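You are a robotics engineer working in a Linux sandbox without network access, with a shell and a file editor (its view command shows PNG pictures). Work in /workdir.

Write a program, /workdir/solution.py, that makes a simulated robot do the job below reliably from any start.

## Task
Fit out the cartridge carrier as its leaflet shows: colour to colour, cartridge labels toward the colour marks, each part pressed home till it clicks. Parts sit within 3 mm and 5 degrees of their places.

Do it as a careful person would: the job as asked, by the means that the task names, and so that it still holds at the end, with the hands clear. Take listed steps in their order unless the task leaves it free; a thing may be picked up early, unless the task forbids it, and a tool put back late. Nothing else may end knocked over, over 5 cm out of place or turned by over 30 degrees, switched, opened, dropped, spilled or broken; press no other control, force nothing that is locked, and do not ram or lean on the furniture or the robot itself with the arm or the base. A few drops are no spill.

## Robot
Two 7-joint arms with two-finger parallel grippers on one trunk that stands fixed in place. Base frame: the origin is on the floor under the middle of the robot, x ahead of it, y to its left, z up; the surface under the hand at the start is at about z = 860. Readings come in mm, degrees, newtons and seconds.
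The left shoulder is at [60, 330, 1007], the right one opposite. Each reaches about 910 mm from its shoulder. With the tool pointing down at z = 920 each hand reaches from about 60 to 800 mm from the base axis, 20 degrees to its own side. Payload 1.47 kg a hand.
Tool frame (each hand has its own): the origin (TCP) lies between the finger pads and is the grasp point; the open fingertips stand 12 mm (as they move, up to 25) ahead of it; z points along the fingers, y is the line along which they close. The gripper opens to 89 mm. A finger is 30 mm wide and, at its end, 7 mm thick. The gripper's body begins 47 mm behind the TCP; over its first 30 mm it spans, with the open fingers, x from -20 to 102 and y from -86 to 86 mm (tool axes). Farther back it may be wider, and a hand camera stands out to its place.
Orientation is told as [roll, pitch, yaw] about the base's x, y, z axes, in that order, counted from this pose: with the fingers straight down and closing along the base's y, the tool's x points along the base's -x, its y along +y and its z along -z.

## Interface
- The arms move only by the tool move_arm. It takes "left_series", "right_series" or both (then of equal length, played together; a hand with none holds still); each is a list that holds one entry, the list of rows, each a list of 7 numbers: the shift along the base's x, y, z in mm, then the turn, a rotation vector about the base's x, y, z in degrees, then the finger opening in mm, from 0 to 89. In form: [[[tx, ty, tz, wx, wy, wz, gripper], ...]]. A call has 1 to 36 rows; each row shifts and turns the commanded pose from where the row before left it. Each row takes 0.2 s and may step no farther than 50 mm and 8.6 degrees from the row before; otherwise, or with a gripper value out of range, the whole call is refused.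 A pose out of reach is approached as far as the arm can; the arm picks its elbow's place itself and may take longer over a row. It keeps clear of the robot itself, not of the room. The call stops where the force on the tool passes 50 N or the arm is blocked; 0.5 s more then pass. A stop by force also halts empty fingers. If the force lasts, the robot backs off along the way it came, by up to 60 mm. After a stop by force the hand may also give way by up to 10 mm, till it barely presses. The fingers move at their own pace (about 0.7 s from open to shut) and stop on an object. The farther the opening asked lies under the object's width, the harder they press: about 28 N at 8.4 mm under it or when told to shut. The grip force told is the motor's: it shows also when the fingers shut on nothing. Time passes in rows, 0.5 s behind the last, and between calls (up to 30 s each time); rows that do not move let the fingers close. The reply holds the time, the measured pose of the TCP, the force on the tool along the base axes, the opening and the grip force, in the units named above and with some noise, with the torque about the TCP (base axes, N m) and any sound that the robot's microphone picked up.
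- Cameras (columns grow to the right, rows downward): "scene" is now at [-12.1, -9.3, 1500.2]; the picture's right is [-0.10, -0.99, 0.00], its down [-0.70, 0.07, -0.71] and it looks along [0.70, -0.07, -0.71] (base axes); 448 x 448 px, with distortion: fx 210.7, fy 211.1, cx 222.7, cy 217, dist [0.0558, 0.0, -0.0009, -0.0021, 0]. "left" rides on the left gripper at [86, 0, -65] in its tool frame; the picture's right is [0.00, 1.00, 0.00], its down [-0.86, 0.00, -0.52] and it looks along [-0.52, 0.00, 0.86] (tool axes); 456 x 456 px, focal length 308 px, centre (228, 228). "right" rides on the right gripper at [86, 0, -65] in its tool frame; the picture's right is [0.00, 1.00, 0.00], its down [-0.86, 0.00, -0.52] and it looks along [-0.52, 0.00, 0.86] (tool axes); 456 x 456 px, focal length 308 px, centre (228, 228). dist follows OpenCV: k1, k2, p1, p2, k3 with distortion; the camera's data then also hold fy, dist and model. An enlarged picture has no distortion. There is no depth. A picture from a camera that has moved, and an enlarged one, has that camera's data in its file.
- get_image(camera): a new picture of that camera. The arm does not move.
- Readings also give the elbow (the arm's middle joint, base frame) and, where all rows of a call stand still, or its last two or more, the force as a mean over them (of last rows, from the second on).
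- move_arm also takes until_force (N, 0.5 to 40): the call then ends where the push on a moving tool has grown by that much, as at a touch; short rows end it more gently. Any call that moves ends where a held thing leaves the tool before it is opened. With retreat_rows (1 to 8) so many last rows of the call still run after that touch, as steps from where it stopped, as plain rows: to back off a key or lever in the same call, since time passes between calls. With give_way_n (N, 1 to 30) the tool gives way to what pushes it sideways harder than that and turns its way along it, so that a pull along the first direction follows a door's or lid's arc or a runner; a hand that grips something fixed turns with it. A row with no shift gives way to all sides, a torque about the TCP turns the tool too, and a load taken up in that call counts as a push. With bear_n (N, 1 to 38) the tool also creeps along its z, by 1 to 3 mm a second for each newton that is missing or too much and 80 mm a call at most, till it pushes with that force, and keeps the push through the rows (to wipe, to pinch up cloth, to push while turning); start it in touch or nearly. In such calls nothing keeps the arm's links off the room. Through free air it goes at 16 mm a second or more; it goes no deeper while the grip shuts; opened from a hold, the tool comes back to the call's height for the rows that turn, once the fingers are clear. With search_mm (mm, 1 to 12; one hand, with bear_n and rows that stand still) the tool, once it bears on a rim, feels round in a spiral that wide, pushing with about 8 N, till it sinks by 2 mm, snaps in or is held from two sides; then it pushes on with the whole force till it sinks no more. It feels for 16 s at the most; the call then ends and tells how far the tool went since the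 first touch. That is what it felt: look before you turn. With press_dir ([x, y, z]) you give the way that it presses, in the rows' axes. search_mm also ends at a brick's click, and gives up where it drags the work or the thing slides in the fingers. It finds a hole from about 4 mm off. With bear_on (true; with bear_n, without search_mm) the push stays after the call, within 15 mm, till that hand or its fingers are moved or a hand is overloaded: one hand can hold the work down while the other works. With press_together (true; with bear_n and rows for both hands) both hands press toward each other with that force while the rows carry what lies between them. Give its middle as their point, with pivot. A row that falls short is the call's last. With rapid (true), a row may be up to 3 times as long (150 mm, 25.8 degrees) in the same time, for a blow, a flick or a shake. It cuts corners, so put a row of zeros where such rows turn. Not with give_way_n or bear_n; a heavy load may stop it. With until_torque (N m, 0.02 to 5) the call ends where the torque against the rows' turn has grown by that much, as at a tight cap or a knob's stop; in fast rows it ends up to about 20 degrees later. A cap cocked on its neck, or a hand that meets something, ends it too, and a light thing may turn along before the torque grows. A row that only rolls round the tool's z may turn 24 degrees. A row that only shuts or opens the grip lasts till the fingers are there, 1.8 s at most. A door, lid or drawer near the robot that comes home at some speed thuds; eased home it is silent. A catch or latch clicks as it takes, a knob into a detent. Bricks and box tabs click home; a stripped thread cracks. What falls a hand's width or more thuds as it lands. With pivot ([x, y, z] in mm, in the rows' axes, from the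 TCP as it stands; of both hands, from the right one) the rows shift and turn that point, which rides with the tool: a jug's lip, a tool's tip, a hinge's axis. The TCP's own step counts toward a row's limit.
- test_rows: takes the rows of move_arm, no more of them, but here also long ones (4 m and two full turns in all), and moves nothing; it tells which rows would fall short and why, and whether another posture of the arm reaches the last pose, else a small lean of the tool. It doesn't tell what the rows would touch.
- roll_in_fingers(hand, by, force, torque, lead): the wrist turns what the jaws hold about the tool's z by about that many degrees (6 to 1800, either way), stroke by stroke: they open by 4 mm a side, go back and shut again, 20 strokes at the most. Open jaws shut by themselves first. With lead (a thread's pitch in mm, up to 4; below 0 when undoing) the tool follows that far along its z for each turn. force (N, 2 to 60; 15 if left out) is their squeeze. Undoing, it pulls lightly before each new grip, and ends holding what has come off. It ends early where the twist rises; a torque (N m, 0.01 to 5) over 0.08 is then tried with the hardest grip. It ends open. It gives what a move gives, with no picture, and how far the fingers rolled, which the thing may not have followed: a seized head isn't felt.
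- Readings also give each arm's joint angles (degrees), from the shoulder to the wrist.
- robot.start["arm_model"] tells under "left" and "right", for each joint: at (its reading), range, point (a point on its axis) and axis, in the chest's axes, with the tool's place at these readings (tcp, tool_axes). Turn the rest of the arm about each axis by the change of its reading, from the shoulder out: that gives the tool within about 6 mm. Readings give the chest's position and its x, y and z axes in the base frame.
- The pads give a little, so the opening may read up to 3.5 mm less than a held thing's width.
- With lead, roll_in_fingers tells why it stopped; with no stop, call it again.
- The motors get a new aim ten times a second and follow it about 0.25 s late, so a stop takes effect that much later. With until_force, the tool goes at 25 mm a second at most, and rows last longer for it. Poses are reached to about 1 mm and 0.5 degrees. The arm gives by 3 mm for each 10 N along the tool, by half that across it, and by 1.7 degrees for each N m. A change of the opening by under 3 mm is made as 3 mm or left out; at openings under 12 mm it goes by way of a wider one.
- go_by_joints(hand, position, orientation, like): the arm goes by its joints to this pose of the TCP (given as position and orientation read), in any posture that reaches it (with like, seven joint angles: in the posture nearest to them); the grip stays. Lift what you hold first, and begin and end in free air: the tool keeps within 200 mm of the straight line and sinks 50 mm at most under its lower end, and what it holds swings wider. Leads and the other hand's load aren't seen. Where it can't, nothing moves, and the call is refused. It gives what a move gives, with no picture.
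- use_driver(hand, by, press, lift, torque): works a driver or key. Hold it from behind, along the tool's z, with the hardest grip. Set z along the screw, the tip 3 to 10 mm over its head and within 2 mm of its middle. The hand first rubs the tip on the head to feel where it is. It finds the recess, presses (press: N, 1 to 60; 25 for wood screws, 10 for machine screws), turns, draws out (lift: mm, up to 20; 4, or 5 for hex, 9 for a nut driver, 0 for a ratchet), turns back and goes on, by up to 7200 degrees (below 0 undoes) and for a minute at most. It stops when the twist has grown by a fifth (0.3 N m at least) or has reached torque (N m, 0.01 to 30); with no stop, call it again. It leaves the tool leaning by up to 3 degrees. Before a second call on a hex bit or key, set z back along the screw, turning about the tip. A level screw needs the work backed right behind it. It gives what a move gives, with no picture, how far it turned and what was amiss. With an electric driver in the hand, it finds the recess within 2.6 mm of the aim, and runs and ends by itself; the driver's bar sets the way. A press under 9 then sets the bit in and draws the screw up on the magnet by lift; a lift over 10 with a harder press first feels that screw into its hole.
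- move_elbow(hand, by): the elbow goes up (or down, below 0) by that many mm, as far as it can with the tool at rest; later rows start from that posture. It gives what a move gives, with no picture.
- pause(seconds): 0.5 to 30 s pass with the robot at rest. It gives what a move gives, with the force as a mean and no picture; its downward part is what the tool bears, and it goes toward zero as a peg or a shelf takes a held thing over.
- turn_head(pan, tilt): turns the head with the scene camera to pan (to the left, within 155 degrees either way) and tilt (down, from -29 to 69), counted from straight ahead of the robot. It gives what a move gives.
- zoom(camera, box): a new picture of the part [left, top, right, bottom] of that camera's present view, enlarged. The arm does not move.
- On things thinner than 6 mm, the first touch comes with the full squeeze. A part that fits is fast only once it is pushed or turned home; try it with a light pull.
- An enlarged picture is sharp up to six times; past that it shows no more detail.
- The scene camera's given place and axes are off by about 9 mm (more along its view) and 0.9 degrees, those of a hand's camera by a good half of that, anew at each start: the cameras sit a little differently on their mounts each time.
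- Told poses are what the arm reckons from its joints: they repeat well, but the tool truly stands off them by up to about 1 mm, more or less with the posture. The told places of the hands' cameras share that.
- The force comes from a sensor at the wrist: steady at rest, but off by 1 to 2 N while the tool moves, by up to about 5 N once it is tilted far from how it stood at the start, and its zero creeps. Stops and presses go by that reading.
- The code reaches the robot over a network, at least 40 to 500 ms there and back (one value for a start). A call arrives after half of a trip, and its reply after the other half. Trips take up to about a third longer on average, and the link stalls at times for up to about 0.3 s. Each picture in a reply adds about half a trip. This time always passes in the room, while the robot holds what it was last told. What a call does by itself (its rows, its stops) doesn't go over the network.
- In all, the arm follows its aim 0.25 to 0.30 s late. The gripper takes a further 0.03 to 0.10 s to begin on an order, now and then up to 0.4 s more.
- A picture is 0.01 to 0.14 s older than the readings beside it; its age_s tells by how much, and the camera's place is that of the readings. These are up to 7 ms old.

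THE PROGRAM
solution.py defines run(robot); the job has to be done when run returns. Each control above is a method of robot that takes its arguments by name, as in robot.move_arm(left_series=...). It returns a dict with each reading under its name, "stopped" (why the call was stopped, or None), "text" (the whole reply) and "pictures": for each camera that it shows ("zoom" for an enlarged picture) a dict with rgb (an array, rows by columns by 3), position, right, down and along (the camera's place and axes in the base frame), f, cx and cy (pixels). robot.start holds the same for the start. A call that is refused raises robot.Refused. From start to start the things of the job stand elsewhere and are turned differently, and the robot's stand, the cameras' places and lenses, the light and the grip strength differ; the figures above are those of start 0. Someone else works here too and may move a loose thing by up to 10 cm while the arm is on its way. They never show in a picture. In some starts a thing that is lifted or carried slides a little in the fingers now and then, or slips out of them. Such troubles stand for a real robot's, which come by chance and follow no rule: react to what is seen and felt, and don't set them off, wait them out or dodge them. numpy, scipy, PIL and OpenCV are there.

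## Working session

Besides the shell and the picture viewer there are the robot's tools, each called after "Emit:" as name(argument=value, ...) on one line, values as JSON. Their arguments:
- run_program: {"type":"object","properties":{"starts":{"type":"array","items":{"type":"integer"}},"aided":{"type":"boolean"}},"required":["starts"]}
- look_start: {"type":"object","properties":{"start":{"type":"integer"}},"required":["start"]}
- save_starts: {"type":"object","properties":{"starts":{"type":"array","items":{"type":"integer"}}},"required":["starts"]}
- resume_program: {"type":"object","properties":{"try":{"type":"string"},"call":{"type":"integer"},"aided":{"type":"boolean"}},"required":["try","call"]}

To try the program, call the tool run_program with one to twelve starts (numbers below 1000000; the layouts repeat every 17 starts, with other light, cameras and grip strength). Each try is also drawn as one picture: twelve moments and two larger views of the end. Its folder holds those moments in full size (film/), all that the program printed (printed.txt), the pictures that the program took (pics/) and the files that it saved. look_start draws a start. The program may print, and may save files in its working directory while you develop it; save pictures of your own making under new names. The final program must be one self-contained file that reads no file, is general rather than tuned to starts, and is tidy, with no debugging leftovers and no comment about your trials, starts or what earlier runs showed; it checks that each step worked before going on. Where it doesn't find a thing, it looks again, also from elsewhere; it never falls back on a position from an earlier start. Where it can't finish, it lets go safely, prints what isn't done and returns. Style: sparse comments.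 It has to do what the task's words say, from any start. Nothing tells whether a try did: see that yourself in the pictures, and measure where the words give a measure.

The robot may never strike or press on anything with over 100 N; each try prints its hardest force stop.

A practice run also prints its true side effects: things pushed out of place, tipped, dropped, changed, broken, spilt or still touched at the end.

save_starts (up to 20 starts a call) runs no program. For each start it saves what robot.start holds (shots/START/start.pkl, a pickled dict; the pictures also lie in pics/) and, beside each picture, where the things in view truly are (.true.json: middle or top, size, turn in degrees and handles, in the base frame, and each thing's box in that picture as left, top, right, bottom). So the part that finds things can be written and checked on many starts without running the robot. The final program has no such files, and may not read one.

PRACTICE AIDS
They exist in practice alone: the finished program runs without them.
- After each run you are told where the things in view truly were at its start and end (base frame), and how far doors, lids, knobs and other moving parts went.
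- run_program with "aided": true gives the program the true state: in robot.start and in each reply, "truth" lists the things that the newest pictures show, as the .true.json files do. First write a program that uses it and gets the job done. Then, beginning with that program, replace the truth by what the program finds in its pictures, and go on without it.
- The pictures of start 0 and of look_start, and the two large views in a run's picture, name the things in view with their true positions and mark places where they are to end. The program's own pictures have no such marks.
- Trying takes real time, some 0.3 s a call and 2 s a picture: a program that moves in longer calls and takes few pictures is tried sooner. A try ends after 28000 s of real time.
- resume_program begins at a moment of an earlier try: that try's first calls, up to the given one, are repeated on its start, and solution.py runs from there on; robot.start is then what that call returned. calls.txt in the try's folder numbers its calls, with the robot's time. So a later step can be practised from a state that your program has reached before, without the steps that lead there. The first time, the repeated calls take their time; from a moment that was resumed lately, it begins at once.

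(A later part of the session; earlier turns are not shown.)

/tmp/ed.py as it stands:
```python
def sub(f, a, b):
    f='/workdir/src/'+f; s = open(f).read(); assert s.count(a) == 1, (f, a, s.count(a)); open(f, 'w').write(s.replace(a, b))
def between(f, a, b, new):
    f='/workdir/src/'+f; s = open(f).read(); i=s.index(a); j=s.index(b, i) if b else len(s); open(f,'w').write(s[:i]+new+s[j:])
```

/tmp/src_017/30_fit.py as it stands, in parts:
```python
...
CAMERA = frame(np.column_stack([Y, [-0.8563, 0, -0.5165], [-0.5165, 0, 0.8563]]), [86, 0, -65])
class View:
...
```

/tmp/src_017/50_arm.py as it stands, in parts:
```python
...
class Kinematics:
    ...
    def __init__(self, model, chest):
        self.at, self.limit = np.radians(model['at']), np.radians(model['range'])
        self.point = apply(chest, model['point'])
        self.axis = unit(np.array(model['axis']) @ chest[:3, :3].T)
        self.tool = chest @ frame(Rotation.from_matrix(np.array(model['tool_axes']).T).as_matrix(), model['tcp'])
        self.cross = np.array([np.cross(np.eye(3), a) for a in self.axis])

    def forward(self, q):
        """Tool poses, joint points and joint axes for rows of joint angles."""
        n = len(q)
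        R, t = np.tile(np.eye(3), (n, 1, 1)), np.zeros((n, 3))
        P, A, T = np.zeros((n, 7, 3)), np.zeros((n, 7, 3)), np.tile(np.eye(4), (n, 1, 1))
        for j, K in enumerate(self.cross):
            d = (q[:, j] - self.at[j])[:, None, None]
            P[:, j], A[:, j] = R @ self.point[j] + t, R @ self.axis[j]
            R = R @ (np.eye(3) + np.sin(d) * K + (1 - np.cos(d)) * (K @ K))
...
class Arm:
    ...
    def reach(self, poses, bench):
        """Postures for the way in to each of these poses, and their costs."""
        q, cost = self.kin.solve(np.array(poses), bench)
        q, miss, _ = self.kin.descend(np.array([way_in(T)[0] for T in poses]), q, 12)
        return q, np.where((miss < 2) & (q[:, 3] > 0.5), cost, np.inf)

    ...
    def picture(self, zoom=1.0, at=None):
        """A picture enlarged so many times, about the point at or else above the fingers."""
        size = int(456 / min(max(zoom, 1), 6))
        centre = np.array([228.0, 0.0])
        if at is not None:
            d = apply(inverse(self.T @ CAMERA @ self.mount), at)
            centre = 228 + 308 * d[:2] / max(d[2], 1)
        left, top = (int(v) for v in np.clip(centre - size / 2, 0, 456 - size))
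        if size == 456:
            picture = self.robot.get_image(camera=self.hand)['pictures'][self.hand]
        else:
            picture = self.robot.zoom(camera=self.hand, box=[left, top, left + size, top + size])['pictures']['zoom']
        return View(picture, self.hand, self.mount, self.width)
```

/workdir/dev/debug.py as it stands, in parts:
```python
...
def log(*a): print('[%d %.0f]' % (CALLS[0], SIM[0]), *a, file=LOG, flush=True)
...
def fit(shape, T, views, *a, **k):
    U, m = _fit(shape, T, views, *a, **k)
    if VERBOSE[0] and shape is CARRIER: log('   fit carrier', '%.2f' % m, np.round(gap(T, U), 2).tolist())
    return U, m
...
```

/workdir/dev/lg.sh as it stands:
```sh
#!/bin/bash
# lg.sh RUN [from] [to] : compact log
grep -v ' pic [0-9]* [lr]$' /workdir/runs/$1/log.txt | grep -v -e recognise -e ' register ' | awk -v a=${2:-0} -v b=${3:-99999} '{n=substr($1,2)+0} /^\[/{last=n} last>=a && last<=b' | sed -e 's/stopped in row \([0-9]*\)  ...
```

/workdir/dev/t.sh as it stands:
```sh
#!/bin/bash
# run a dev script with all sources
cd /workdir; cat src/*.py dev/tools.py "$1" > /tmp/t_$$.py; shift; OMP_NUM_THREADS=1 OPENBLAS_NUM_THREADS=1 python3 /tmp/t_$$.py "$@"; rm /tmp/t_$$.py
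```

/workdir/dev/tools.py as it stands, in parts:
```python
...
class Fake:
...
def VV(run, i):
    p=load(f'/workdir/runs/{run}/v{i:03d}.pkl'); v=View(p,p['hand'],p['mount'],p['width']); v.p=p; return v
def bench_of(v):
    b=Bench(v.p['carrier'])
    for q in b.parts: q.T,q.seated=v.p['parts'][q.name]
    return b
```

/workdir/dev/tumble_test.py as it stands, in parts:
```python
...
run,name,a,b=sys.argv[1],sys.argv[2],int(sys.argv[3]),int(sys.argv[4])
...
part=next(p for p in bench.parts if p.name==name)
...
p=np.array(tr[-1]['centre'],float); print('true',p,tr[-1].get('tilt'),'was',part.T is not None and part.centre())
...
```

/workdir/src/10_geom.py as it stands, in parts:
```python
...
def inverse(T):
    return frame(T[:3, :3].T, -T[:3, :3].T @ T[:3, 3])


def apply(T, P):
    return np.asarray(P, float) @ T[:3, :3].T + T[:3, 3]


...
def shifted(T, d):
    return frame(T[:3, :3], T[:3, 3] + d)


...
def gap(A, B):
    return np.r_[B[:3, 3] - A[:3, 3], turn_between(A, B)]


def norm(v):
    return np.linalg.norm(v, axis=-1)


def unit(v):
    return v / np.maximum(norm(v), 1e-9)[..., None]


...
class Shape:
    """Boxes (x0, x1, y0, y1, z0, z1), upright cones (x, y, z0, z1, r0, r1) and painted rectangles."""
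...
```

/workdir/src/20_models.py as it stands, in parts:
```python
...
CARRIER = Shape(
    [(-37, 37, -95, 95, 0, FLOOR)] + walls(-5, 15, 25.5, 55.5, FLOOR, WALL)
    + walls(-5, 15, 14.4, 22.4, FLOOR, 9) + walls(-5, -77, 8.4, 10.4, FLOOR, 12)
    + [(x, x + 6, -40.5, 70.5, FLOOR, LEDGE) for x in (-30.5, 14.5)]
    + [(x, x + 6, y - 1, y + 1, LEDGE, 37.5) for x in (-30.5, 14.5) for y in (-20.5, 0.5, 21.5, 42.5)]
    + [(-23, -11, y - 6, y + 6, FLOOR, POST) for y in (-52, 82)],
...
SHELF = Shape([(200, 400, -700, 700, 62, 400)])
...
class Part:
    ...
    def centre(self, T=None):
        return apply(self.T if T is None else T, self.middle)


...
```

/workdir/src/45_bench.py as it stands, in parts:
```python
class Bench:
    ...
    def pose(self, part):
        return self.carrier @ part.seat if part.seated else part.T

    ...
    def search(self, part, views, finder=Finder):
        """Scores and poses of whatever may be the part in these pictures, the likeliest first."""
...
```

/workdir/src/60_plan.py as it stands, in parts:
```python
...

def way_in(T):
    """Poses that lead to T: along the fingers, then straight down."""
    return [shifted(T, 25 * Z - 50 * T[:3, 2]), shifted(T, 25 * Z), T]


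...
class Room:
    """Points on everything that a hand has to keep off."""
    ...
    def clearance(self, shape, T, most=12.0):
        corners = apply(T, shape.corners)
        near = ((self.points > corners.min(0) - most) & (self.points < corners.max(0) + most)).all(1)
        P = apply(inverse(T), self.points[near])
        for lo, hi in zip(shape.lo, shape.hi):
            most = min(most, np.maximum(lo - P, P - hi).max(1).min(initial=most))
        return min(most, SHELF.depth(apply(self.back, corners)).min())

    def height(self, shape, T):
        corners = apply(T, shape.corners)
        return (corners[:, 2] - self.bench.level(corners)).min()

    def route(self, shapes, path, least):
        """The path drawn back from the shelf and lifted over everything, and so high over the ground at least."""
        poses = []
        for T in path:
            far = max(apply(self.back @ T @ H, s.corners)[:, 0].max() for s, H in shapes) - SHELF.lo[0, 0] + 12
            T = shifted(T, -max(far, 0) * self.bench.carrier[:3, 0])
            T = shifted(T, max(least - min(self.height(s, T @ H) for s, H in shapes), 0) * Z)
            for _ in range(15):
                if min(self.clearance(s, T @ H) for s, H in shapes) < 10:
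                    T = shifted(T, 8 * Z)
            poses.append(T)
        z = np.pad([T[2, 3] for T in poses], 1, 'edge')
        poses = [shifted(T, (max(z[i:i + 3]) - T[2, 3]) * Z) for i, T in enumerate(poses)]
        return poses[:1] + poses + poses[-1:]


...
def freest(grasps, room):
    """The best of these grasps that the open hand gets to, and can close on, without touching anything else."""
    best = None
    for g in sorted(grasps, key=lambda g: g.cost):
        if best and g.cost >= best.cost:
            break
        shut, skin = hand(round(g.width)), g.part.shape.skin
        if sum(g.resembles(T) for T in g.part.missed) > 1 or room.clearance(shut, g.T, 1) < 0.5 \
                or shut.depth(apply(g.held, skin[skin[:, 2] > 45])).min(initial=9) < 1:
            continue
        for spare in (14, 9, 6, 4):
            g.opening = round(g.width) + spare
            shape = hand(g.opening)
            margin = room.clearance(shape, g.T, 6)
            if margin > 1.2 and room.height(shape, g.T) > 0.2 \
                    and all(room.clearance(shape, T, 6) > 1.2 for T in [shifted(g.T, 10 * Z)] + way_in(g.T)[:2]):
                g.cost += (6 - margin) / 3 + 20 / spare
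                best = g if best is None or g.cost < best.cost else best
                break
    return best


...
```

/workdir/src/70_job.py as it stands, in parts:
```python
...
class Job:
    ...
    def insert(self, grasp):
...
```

View /workdir/m.png

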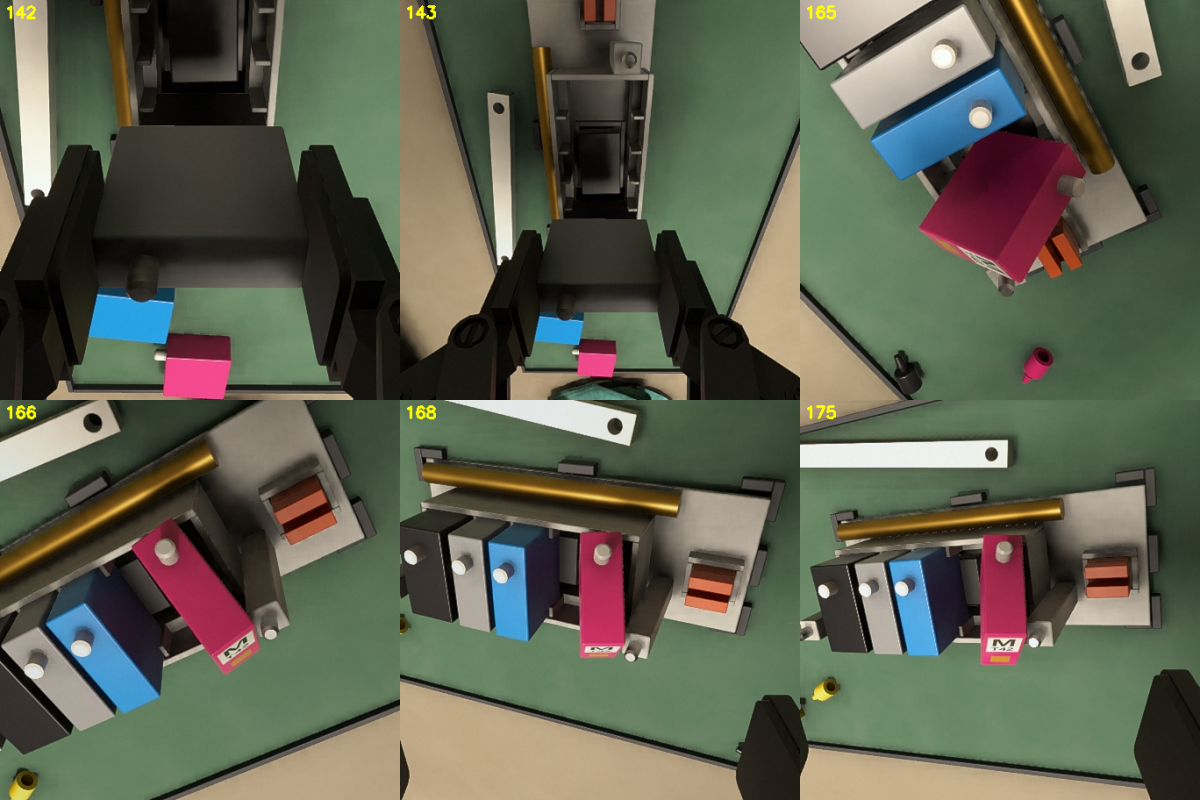

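```bash
cd /workdir; cat > dev/pl2.py <<'P'
run,i,name=sys.argv[1],int(sys.argv[2]),sys.argv[3]
v=VV(run,i); b=bench_of(v); part=next(p for p in b.parts if p.name==name)
b.cloths=[Shape(c,step=4) for c in v.p['state']['cloths']]
arms=[Arm(Fake(0),h) for h in ('left','right')]
room=Room(b,part); print(part.centre(), part.T[:3,:3])
for aim,f in (('stand',standing_grasps),('shift',shifting_grasps)):
    for group in f(part,b):
        g=freest(group,room)
        if g: print(aim,g.width,g.opening,g.T[:3,3],g.T[:3,2],'%.1f'%g.cost,[float('%.1f'%a.reach([g.T],b)[1][0]) for a in arms])
P
dev/t.sh dev/pl2.py 020_start33 182 'pink cartridge'; dev/t.sh dev/pl2.py 020_start33 168 'pink cartridge'; dev/t.sh dev/tumble_test.py 020_start33 'pink cartridge' 165 167;  W=260 dev/lg.sh 020_start33 786 792 | tail -8
```

```text
[562.67 -92.45 919.25] [[ 0.74  0.22  0.63]
 [ 0.1   0.9  -0.43]
 [-0.66  0.38  0.65]]
[563.16 -92.97 918.99] [[ 0.73 -0.02  0.69]
 [ 0.24  0.95 -0.22]
 [-0.65  0.32  0.69]]
shift 18.0 32 [ 577.33 -100.79  957.01] [-0.01  0.32 -0.95] 8.0 [inf, inf]
shift 18.0 32 [ 577.54 -100.6   959.49] [-0.21  0.31 -0.93] 8.6 [inf, inf]
shift 18.0 32 [ 572.7  -100.12  954.79] [ 0.42  0.3  -0.86] 9.0 [1.5, inf]
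shift 18.0 27 [582.92 -99.91 954.79] [-0.43  0.28 -0.86] 9.3 [inf, 7.1]
shift 18.0 32 [565.53 -98.66 962.06] [ 0.7   0.24 -0.67] 11.7 [1.7, 4.0]
shift 18.0 32 [ 577.33 -100.79  957.01] [-0.01  0.32 -0.95] 8.0 [inf, 0.2]
shift 18.0 32 [ 577.54 -100.6   959.49] [-0.21  0.31 -0.93] 8.6 [inf, 0.2]
shift 18.0 27 [582.92 -99.91 954.79] [-0.43  0.28 -0.86] 9.3 [inf, 0.3]
shift 18.0 32 [ 572.7  -100.12  954.79] [ 0.42  0.3  -0.86] 9.0 [0.7, 0.6]
shift 18.0 32 [565.53 -98.66 962.06] [ 0.7   0.24 -0.67] 11.7 [1.4, inf]
true [566. -94. 922.] 47 was [563.14 -92.73 918.98]
Finder 0.01 detail -0.12 [-12.94  -5.02  39.12] tilt 177 1.4s
Tumbled 0.80 detail -0.00 [ 1.04 -2.44  7.23] tilt 137 5.8s
[788 2236] move r {} [ 568.1 -102. 1001.7] F [-0.6 -1.7 11.7] w 49.9 g 28.3 | 
[789 2237] move r {} [ 566.9 -102.5 1040.9] F [ 0.8 -0.3 -1.1] w 49.9 g 28.2 | 
[790 2238] by_joints right [ 567. -103. 1049.7]
[791 2240] move r {} [ 568.5 -103. 1001.3] F [ 0.7 -2.3 11.7] w 49.9 g 28.2 | 
[791 2240] TROUBLE in travel the arm falls short
[791 2240] recover
[791 2240] choose_place -> (T[ 383.9 -109.6 908.7] z[0.0, -0.01, -1.0], [ 0.5 -0.3 0.1 2.3 0. 1.1 0.6], [ 376.7 -109.9 859.9])
[791 2240] put_down <shift yellow cartridge right w50 o64 at [ 383.4 -114.7 908.6] lean 0 yaw 150> T[ 383.9 -109.6 908.7] z[0.0, -0.01, -1.0] [ 0.5 -0.3 0.1 2.3 0. 1.1 0.6] [ 376.7 -109.9 859.9]
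```

View /workdir/m.png

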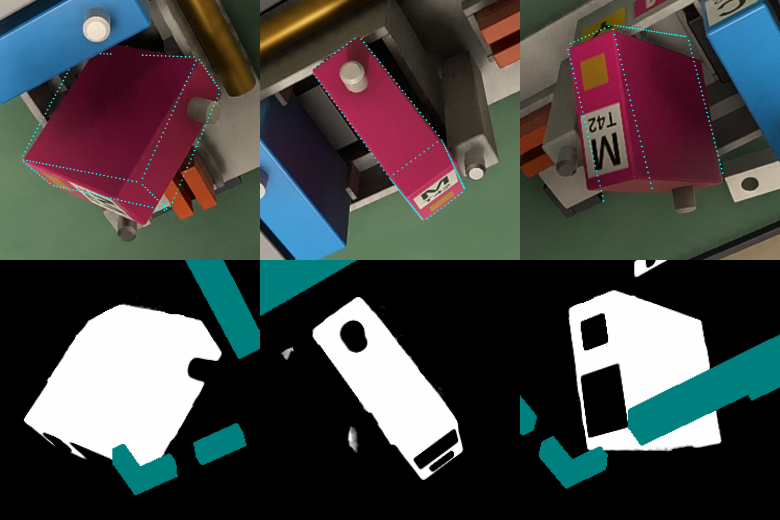

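```bash
cd /workdir; for r in 017_start{1,2,3,5,7,8,9} 020_start{27,29,31,32}; do echo -n "$r: "; grep "fit carrier" runs/$r/log.txt | awk '{printf "%s ", $5}'; echo; done; echo; for r in 017_start{2,3,5,7,8} 020_start{27,29,31,32}; do echo -n "$r: "; grep "held pic" runs/$r/log.txt | awk '{printf "%s ", $6}' | sed 's/0\././g'; echo; done; grep -h "true-est" runs/020_start{27,29,31,32}/log.txt runs/017_start*/log.txt | grep -c .
```

```text
017_start1: 0.40 0.49 0.59 0.54 0.56 0.54 0.52 0.59 0.53 0.41 0.42 0.29 
017_start2: 0.39 0.50 0.53 0.57 0.55 0.53 0.51 0.42 0.53 0.55 0.50 0.46 0.63 
017_start3: 0.35 0.47 0.53 0.51 0.52 0.53 0.52 0.56 0.49 0.42 0.39 0.45 0.63 
017_start5: 0.39 0.47 0.51 0.47 0.46 0.47 0.46 0.56 0.46 0.45 0.34 0.44 0.64 
017_start7: 0.36 0.42 0.49 0.47 0.43 0.37 0.18 0.57 0.47 0.29 0.16 0.13 0.28 0.57 
017_start8: 0.42 0.47 0.56 0.54 0.55 0.53 0.51 0.55 0.49 0.47 0.50 0.48 0.47 
017_start9: 0.39 0.36 0.54 0.55 0.51 0.50 0.54 0.51 0.37 0.38 0.43 0.33 0.49 0.43 0.33 
020_start27: 0.39 0.33 0.56 0.54 0.55 0.54 0.49 0.56 0.50 0.39 
020_start29: 0.38 0.45 0.44 0.49 0.42 0.45 0.38 0.46 0.44 0.25 0.41 0.22 0.38 0.55 
020_start31: 0.40 0.43 0.53 0.53 0.52 0.51 0.44 0.59 0.38 0.40 0.45 0.34 0.51 
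020_start32: 0.41 0.45 0.51 0.51 0.54 0.51 0.53 0.53 0.61 0.54 0.52 0.49 0.56 

017_start2: .69 .71 .49 .72 .68 .56 .51 .56 .73 .61 .63 .59 .60 .60 .51 .46 .49 .19 .45 .49 .37 .65 .56 .41 .52 .45 .70 
017_start3: .62 .66 .42 .54 .56 .55 .79 .64 .52 .74 .62 .65 .57 .58 .59 .56 .60 .64 .55 .49 .46 .41 .44 .44 .18 .48 .50 .25 .52 .27 .62 
017_start5: .66 .28 .80 .53 .53 .51 .67 .51 .58 .51 .77 .70 .51 .59 .69 .52 .74 .53 .17 .52 .21 .58 .21 .54 .54 .22 .50 .20 .88 .63 
017_start7: .64 .47 .65 .66 .63 .43 .59 .51 .48 .50 .61 .68 .54 .67 .48 .37 .34 .73 .53 .18 .53 .30 .29 .54 .23 .71 .48 .55 .42 .54 .51 
017_start8: .68 .59 .73 .63 .53 .49 .46 .56 .61 .56 .71 .71 .56 .64 .57 .58 .21 .44 .48 .23 .55 .44 .47 .48 .28 .42 .47 .65 
020_start27: .59 .81 .55 .69 .50 .69 .56 .65 .61 .51 .67 .56 .64 .58 .67 .68 .81 .71 .58 .79 .71 .53 .54 .44 .78 .55 .17 .78 .59 .35 
020_start29: .65 .71 .61 .46 .62 .62 .60 .77 .68 .41 .65 .52 .67 .55 .80 .65 .55 .68 .65 .61 .43 .48 .41 .45 .56 .41 .57 .59 .39 .48 .30 .31 .50 .24 .84 .57 .59 
020_start31: .65 .47 .38 .49 .61 .66 .46 .42 .57 .50 .50 .54 .71 .66 .48 .57 .61 .55 .87 .63 .82 .67 .58 .42 .46 .49 .59 .24 .55 .17 .57 .44 .25 .54 .46 .44 .38 .33 .73 .65 
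020_start32: .70 .44 .58 .45 .85 .66 .54 .54 .46 .61 .66 .63 .57 .57 .59 .46 .55 .52 .44 .46 .60 .50 .48 .82 .50 .21 .43 .51 .49 .54 .23 .46 .84 .68 
833
```

```bash
cd /workdir; for r in 017_start7 020_start29 017_start9; do grep -E "fit carrier|PRESS" runs/$r/log.txt | sed -e 's/  */ /g' | paste - - | tail -8 | cut -c1-190; echo; done
```

```text
[459 1148] fit carrier 0.57 [1.49, 0.38, 0.3, 0.07, -0.06, 0.01]	[469 1170] PRESS black connector True off goal [-0.1 0.5 -0.6 0.6 -0.4 0.5]
[525 1293] fit carrier 0.47 [1.54, 0.46, 0.61, -0.06, -0.16, 0.01]	[533 1306] PRESS grey connector True off goal [-0.6 -0.4 -0.6 0.8 -1. 0.3]
[570 1386] fit carrier 0.29 [1.22, 0.85, -0.11, 0.2, -0.19, 0.11]	[578 1399] PRESS blue connector True off goal [ 0.4 -0.3 -1. -0.6 0.4 -0. ]
[650 1586] fit carrier 0.16 [-0.1, 0.34, -0.06, -0.09, 0.11, 0.24]	[658 1600] PRESS pink connector True off goal [ 0.8 0.4 -1.5 0.3 -0.7 -0.3]
[756 1814] fit carrier 0.13 [-0.43, 0.09, 1.13, -0.06, -0.05, 1.23]	[764 1827] PRESS yellow connector True off goal [ 0.3 -0.1 -0.3 0.6 -0.9 0. ]
[782 1862] fit carrier 0.28 [1.03, 0.29, -5.29, 0.03, -0.08, -0.25]	[790 1889] PRESS white bar False off goal [-0.6 0.9 6.6 -0.1 -0.5 -1.7]
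[797 1915] PRESS white bar False off goal [-4.6 -1.4 6.9 0.4 -1.5 -1.2]	[801 1918] fit carrier 0.57 [1.5, 0.14, 0.53, 0.07, -0.16, -0.52]
[809 1931] PRESS white bar True off goal [-1. 0. 0.5 -0. -0.3 0.2]	

[587 1548] fit carrier 0.38 [1.09, 0.92, -0.21, -0.08, -0.04, 0.08]	[595 1563] PRESS yellow cartridge True off goal [-0.3 -0.2 0.5 0.3 0. 0. ]
[702 1900] fit carrier 0.46 [1.4, 0.59, -0.13, -0.05, 0.16, 0.13]	[712 1922] PRESS black connector True off goal [-0.4 0.4 0.9 0.8 -1.1 0. ]
[751 2018] fit carrier 0.44 [1.05, 0.41, 0.09, -0.11, -0.02, 0.0]	[759 2032] PRESS grey connector True off goal [-0.1 0.5 0.4 0.7 -1.2 0.1]
[846 2262] fit carrier 0.25 [0.96, 0.74, 0.37, 0.17, -0.12, 0.3]	[854 2276] PRESS blue connector True off goal [ 0.2 0.7 -0.2 0.8 -1. -0.2]
[891 2363] fit carrier 0.41 [1.09, 0.95, 0.41, 0.05, -0.24, 0.13]	[899 2377] PRESS pink connector True off goal [ 0.1 -0.1 -0.6 0.6 -1.2 -0.2]
[960 2515] fit carrier 0.22 [0.63, 0.28, 0.39, -0.07, -0.1, 0.43]	[968 2529] PRESS yellow connector True off goal [ 0.2 0.4 -0.9 0.6 -1. -0. ]
[1027 2665] fit carrier 0.38 [0.62, 0.37, -6.74, 0.12, 0.01, 0.16]	[1035 2693] PRESS white bar False off goal [-1.9 1.1 9.8 -0.7 -1.7 0. ]
[1041 2699] fit carrier 0.55 [0.54, 0.99, 0.23, 0.02, -0.04, 0.08]	[1047 2710] PRESS white bar True off goal [-0.3 0.1 0.9 -0.6 -0.3 -0.1]

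[506 1276] fit carrier 0.51 [0.23, 0.64, 0.07, -0.07, 0.3, 0.18]	[514 1290] PRESS black connector True off goal [-0. 0. -0.8 1. -1.1 0.1]
[584 1465] fit carrier 0.37 [0.24, 0.69, 0.1, -0.05, 0.08, 0.22]	[592 1478] PRESS grey connector True off goal [ 0.4 0.4 -0.5 0.8 -1. 0. ]
[648 1596] fit carrier 0.38 [0.55, 0.74, -0.12, 0.02, -0.07, 0.21]	[656 1610] PRESS blue connector True off goal [ 0.2 0.3 -0.9 0.9 -1.2 -0. ]
[709 1722] fit carrier 0.43 [0.57, 0.95, -0.08, -0.07, -0.03, 0.04]	[719 1740] PRESS pink connector True off goal [ 0.4 0.6 0.7 0.5 -1. -0.4]
[775 1855] fit carrier 0.33 [0.63, 0.82, -0.33, -0.09, 0.1, 0.09]	[785 1877] PRESS yellow connector True off goal [-1. 0.8 0.8 0.2 -2.1 -0.1]
[1062 2503] fit carrier 0.49 [-0.12, 0.89, 0.05, 0.02, 0.02, 0.18]	[1070 2530] PRESS white bar False off goal [ 0.2 1.1 8.6 0.3 -0.1 -0.3]
[1076 2535] fit carrier 0.43 [0.23, 0.83, -0.05, 0.12, -0.08, 0.15]	[1088 2567] PRESS white bar False off goal [-7. 3. 0.4 -2.2 -3.8 2.2]
[1094 2572] fit carrier 0.33 [0.58, 0.07, -0.63, -0.17, 0.1, 0.19]	[1106 2608] PRESS white bar False off goal [ 1.8 0.3 4.2 -3.5 -0.4 -0.4]
```

```bash
cd /workdir; cat > dev/aim_test.py <<'P'
import re
for run in sys.argv[1:]:
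    pics=[];last=None
    for l in open(f'/workdir/runs/{run}/log.txt'):
        m=re.search(r' pic (\d+) [lr]$',l)
        if m: last=int(m[1])
        if 'fit carrier' in l: pics.append(last)
    prev=None; out=[]
    for i in pics:
        v=VV(run,i); p=dict(v.p); p['position']=apply(p['T'],CAMERA[:3,3]) if 0 else p['position']; b=bench_of(v)
        name,held,_=v.p['load']; part=next(q for q in b.parts if q.name==name)
        oth=[(q.shape,b.pose(q)) for q in b.parts if q.seated]+[(part.shape,v.p['T']@held)]
        prev=b.carrier if prev is None else prev
        A,sa=fit(CARRIER,b.carrier,[v],[2,2,1,0.1,0.1,1],oth)
        B,sb=fit(CARRIER,prev,[v],[1,1,0.03,0.01,0.01,0.1],oth,(1.5,1.5,1,0.8,0.5,0.5),prior=b.carrier)
        if sb>0.25: prev=B
        if part.kind in ('connector','bar') or sa<0.3: out.append('  %-16s old %.2f %s  new %.2f %s'%(name,sa,gap(b.carrier,A)[[0,1,2,5]],sb,gap(b.carrier,B)[[0,1,2,5]]))
    print(run); print('\n'.join(out[-5:]))
P
dev/t.sh dev/aim_test.py 017_start7 020_start29 017_start9 017_start1
```

```text
017_start7
  blue connector   old 0.29 [ 1.22  0.85 -0.11  0.11]  new 0.44 [1.49 0.93 0.01 0.01]
  pink connector   old 0.16 [-0.1   0.34 -0.06  0.24]  new 0.48 [ 1.7  0.4 -0.   0. ]
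  yellow connector old 0.13 [-0.43  0.09  1.13  1.23]  new 0.42 [ 1.64  1.04 -0.   -0.01]
  white bar        old 0.28 [ 1.03  0.29 -5.29 -0.25]  new 0.45 [ 1.67  0.95  0.02 -0.23]
  white bar        old 0.57 [ 1.5   0.14  0.53 -0.52]  new 0.55 [ 1.14  0.29  0.01 -0.16]
020_start29
  blue connector   old 0.25 [0.96 0.74 0.37 0.3 ]  new 0.42 [ 1.38  0.94  0.01 -0.04]
  pink connector   old 0.41 [1.09 0.95 0.41 0.13]  new 0.49 [1.25 1.07 0.01 0.02]
  yellow connector old 0.22 [0.63 0.28 0.39 0.43]  new 0.46 [ 1.18  1.23  0.   -0.03]
  white bar        old 0.38 [ 0.62  0.37 -6.74  0.16]  new 0.36 [ 1.78  1.06  0.01 -0.22]
  white bar        old 0.55 [0.54 0.99 0.23 0.08]  new 0.49 [ 0.72  1.18  0.01 -0.09]
017_start9
  pink connector   old 0.43 [ 0.57  0.95 -0.08  0.04]  new 0.51 [ 0.58  1.52 -0.    0.04]
  yellow connector old 0.33 [ 0.63  0.82 -0.33  0.09]  new 0.53 [ 0.69  1.88 -0.    0.06]
  white bar        old 0.49 [-0.12  0.89  0.05  0.18]  new 0.28 [ 0.53  1.37  0.01 -0.01]
  white bar        old 0.43 [ 0.23  0.83 -0.05  0.15]  new 0.45 [ 0.55  1.13  0.   -0.12]
  white bar        old 0.33 [ 0.58  0.07 -0.63  0.19]  new 0.38 [ 0.47  1.54 -0.01  0.22]
017_start1
  black connector  old 0.59 [0.07 0.7  0.06 0.12]  new 0.52 [ 0.15  0.75 -0.    0.07]
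  grey connector   old 0.53 [-0.21  0.76 -0.03  0.02]  new 0.55 [-0.17  0.86 -0.    0.01]
  blue connector   old 0.41 [ 0.25  0.47  0.13 -0.02]  new 0.49 [ 0.27  0.94 -0.   -0.04]
  pink connector   old 0.42 [ 0.28  0.55 -0.21  0.06]  new 0.47 [ 0.27  1.22 -0.01  0.1 ]
  yellow connector old 0.29 [ 0.63  0.38 -0.05  0.02]  new 0.52 [ 0.65  1.31 -0.01  0.01]
```

```bash
cd /workdir; grep -c REFUSED runs/01[2-9]_*/log.txt runs/020*/log.txt | grep -v ':0'; grep -h -B3 REFUSED runs/01[2-9]_*/log.txt | grep -v "^--" | cut -c1-200 | head -12; grep -c "falls short" runs/01[4-9]_*/log.txt runs/020*/log.txt | grep -v ':0'; grep -h "out of reach" runs/017_*/log.txt runs/020_start{29,31,32}/log.txt | cut -c1-120 | head; cat > dev/k1.py <<'P'
a=Arm(Fake(0),'right'); k=a.kin
print(k.point, k.tool[:3,3], apply(inverse(k.tool),k.point[4:]))
for q3 in (0,0.2,0.35,0.5,0.6):
    q=k.REST.copy(); q[3]=q3; T,P,A=k.forward(q[None]); print(q3,norm(P[0,5]-P[0,1]),norm(apply(T[0],[0,0,apply(inverse(k.tool),k.point[5])[2]])-k.point[1]))
print(np.degrees(k.limit))
P
dev/t.sh dev/k1.py
```

```text
runs/020_start27/log.txt:22
runs/020_start30/log.txt:111
runs/020_start33/log.txt:6
[641 1870]    move r {} [626.7  88.  926.2] F [-1.5  0.2 -0.4] w 12.8 g 28.2 | right hand out of reach, approached as fa
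[642 1872]    move r {} [625.1  86.6 933.1] F [-1.6  0.4  0.2] w 12.8 g 27.2 | right hand out of reach, approached as fa
[462 1176]    move r {} [652.2  50.4 923.6] F [0.9 0.2 0.6] w 12.8 g 28.1 | right hand out of reach, approached as far a
[463 1177]    move r {} [650.8  49.3 932. ] F [0.7 0.1 0.2] w 12.8 g 27.8 | right hand out of reach, approached as far a
[544 1360]    move l {} [ 453.5 -254.2  993.9] F [-0.1  0.7 -0.2] w 88.7 g 0.0 | left hand out of reach, approached as f
[955 2509]    move r {} [631.3  81.6 924.4] F [ 0.7 -0.8 -0.4] w 12.9 g 27.9 | right hand out of reach, approached as fa
[956 2510]    move r {} [629.1  79.5 932.1] F [ 0.6 -0.8 -0.7] w 12.9 g 27.6 | right hand out of reach, approached as fa
[424 1082]    move r {'until_force': 6} [602.9  85.8 929.4] F [ 0.4  0.  -0.7] w 64.0 g 0.1 | right hand out of reach, a
[426 1085]    move r {} [594.1  67.5 983. ] F [ 0.2  0.  -0.2] w 64.0 g 0.1 | right hand out of reach, approached as far
[443 1131]    move r {} [623.5  80.9 944.6] F [ 0.6 -0.2 -0.9] w 50.0 g 27.4 | right hand out of reach, approached as fa
[[  60.03 -329.78 1006.8 ]
 [  60.03 -329.78 1006.8 ]
 [  12.29 -463.8  1262.9 ]
 [  48.37 -433.28 1285.6 ]
 [ 285.5  -241.19 1459.4 ]
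 [ 285.5  -241.19 1459.4 ]
 [ 341.88 -189.86 1362.6 ]] [ 342.28 -189.66 1212.8 ] [[  56.33  -51.07 -246.8 ]
 [  56.33  -51.07 -246.8 ]
 [   0.04   -0.02 -149.8 ]]
0 635.9933543316002 711.865498472909
0.2 645.6049261088982 721.4895263267081
0.35 648.6127740685309 724.1322432511305
0.5 647.9988098903644 722.8329224190129
0.6 645.5782668705059 719.7796414788091
[[-175.  175.]
 [-116.  118.]
 [-175.  175.]
 [  -3.  181.]
 [-175.  175.]
 [ -95.  178.]
 [-175.  175.]]
```

```bash
cd /workdir; cp -r src /tmp/src_020; cat > /tmp/e1.py <<'P'
import sys; sys.path.insert(0,'/tmp')
from ed import *
sub('50_arm.py','''        self.cross = np.array([np.cross(np.eye(3), a) for a in self.axis])
''','''        self.cross = np.array([np.cross(np.eye(3), a) for a in self.axis])
        self.shoulder, elbow, wrist = self.point[1::2]
        self.span, self.wrist = norm(elbow - self.shoulder) + norm(wrist - elbow), apply(inverse(self.tool), wrist)

    def within_reach(self, T):
        """The pose, drawn toward the shoulder if it lies beyond the stretched arm."""
        s = apply(inverse(T), self.shoulder)
        beyond = np.hypot(norm(s[:2]) - norm(self.wrist[:2]), s[2] - self.wrist[2]) - self.span + 6
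        return shifted(T, 1.15 * max(beyond, 0) * unit((self.shoulder - T[:3, 3]) * [1, 1, 0]))
''')
sub('50_arm.py','''        return View(picture, self.hand, self.mount, self.width)''',
'''        return View(dict(picture, position=apply(self.T, CAMERA[:3, 3])), self.hand, self.mount, self.width)''')
sub('60_plan.py','''def way_in(T):
    """Poses that lead to T: along the fingers, then straight down."""
    return [shifted(T, 25 * Z - 50 * T[:3, 2]), shifted(T, 25 * Z), T]
''','''def raised(T, by):
    """The pose lifted along the pads."""
    return shifted(T, by * unit(Z - T[2, 1] * T[:3, 1]))


def way_in(T):
    """Poses that lead to T: along the fingers, then down."""
    return [shifted(raised(T, 25), -50 * T[:3, 2]), raised(T, 25), T]
''')
between('60_plan.py','    def route(self','        z = np.pad','''    def route(self, arm, path, least):
        """The path kept in reach, off the shelf and over everything else, and so high over the ground at least."""
        poses, shapes = [], arm.shapes()
        for T in path:
            far = max(apply(self.back @ T @ H, s.corners)[:, 0].max() for s, H in shapes) - SHELF.lo[0, 0] + 12
            T = shifted(T, -max(far, 0) * self.bench.carrier[:3, 0])
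            T = shifted(T, max(least - min(self.height(s, T @ H) for s, H in shapes), 0) * Z)
            for _ in range(15):
                T = arm.kin.within_reach(T)
                if min(self.clearance(s, T @ H) for s, H in shapes) >= 10:
                    break
                T = shifted(T, 8 * Z)
            poses.append(T)
''')
sub('60_plan.py','''        poses = [shifted(T, (max(z[i:i + 3]) - T[2, 3]) * Z) for i, T in enumerate(poses)]''',
'''        poses = [arm.kin.within_reach(shifted(T, (max(z[i:i + 3]) - T[2, 3]) * Z)) for i, T in enumerate(poses)]''')
sub('60_plan.py','[shifted(g.T, 10 * Z)] + way_in','[raised(g.T, 10)] + way_in')
P
python3 /tmp/e1.py; cat /tmp/ed.py; grep -n "kin.point\[0\]" src/*.py | cut -c1-120; sed -n '/def route/,/return poses/p' src/60_plan.py
```

```text
def sub(f, a, b):
    f='/workdir/src/'+f; s = open(f).read(); assert s.count(a) == 1, (f, a, s.count(a)); open(f, 'w').write(s.replace(a, b))
def between(f, a, b, new):
    f='/workdir/src/'+f; s = open(f).read(); i=s.index(a); j=s.index(b, i) if b else len(s); open(f,'w').write(s[:i]+new+s[j:])
src/60_plan.py:277:            then.T = shifted(then.T, 10 * unit((spots[i] - arms[-1].kin.point[0]) * [1, 1, 0]))
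src/70_job.py:43:        out = unit((p - arm.kin.point[0]) * [1, 1, 0])
    def route(self, arm, path, least):
        """The path kept in reach, off the shelf and over everything else, and so high over the ground at least."""
        poses, shapes = [], arm.shapes()
        for T in path:
            far = max(apply(self.back @ T @ H, s.corners)[:, 0].max() for s, H in shapes) - SHELF.lo[0, 0] + 12
            T = shifted(T, -max(far, 0) * self.bench.carrier[:3, 0])
            T = shifted(T, max(least - min(self.height(s, T @ H) for s, H in shapes), 0) * Z)
            for _ in range(15):
                T = arm.kin.within_reach(T)
                if min(self.clearance(s, T @ H) for s, H in shapes) >= 10:
                    break
                T = shifted(T, 8 * Z)
            poses.append(T)
        z = np.pad([T[2, 3] for T in poses], 1, 'edge')
        poses = [arm.kin.within_reach(shifted(T, (max(z[i:i + 3]) - T[2, 3]) * Z)) for i, T in enumerate(poses)]
        return poses[:1] + poses + poses[-1:]
```

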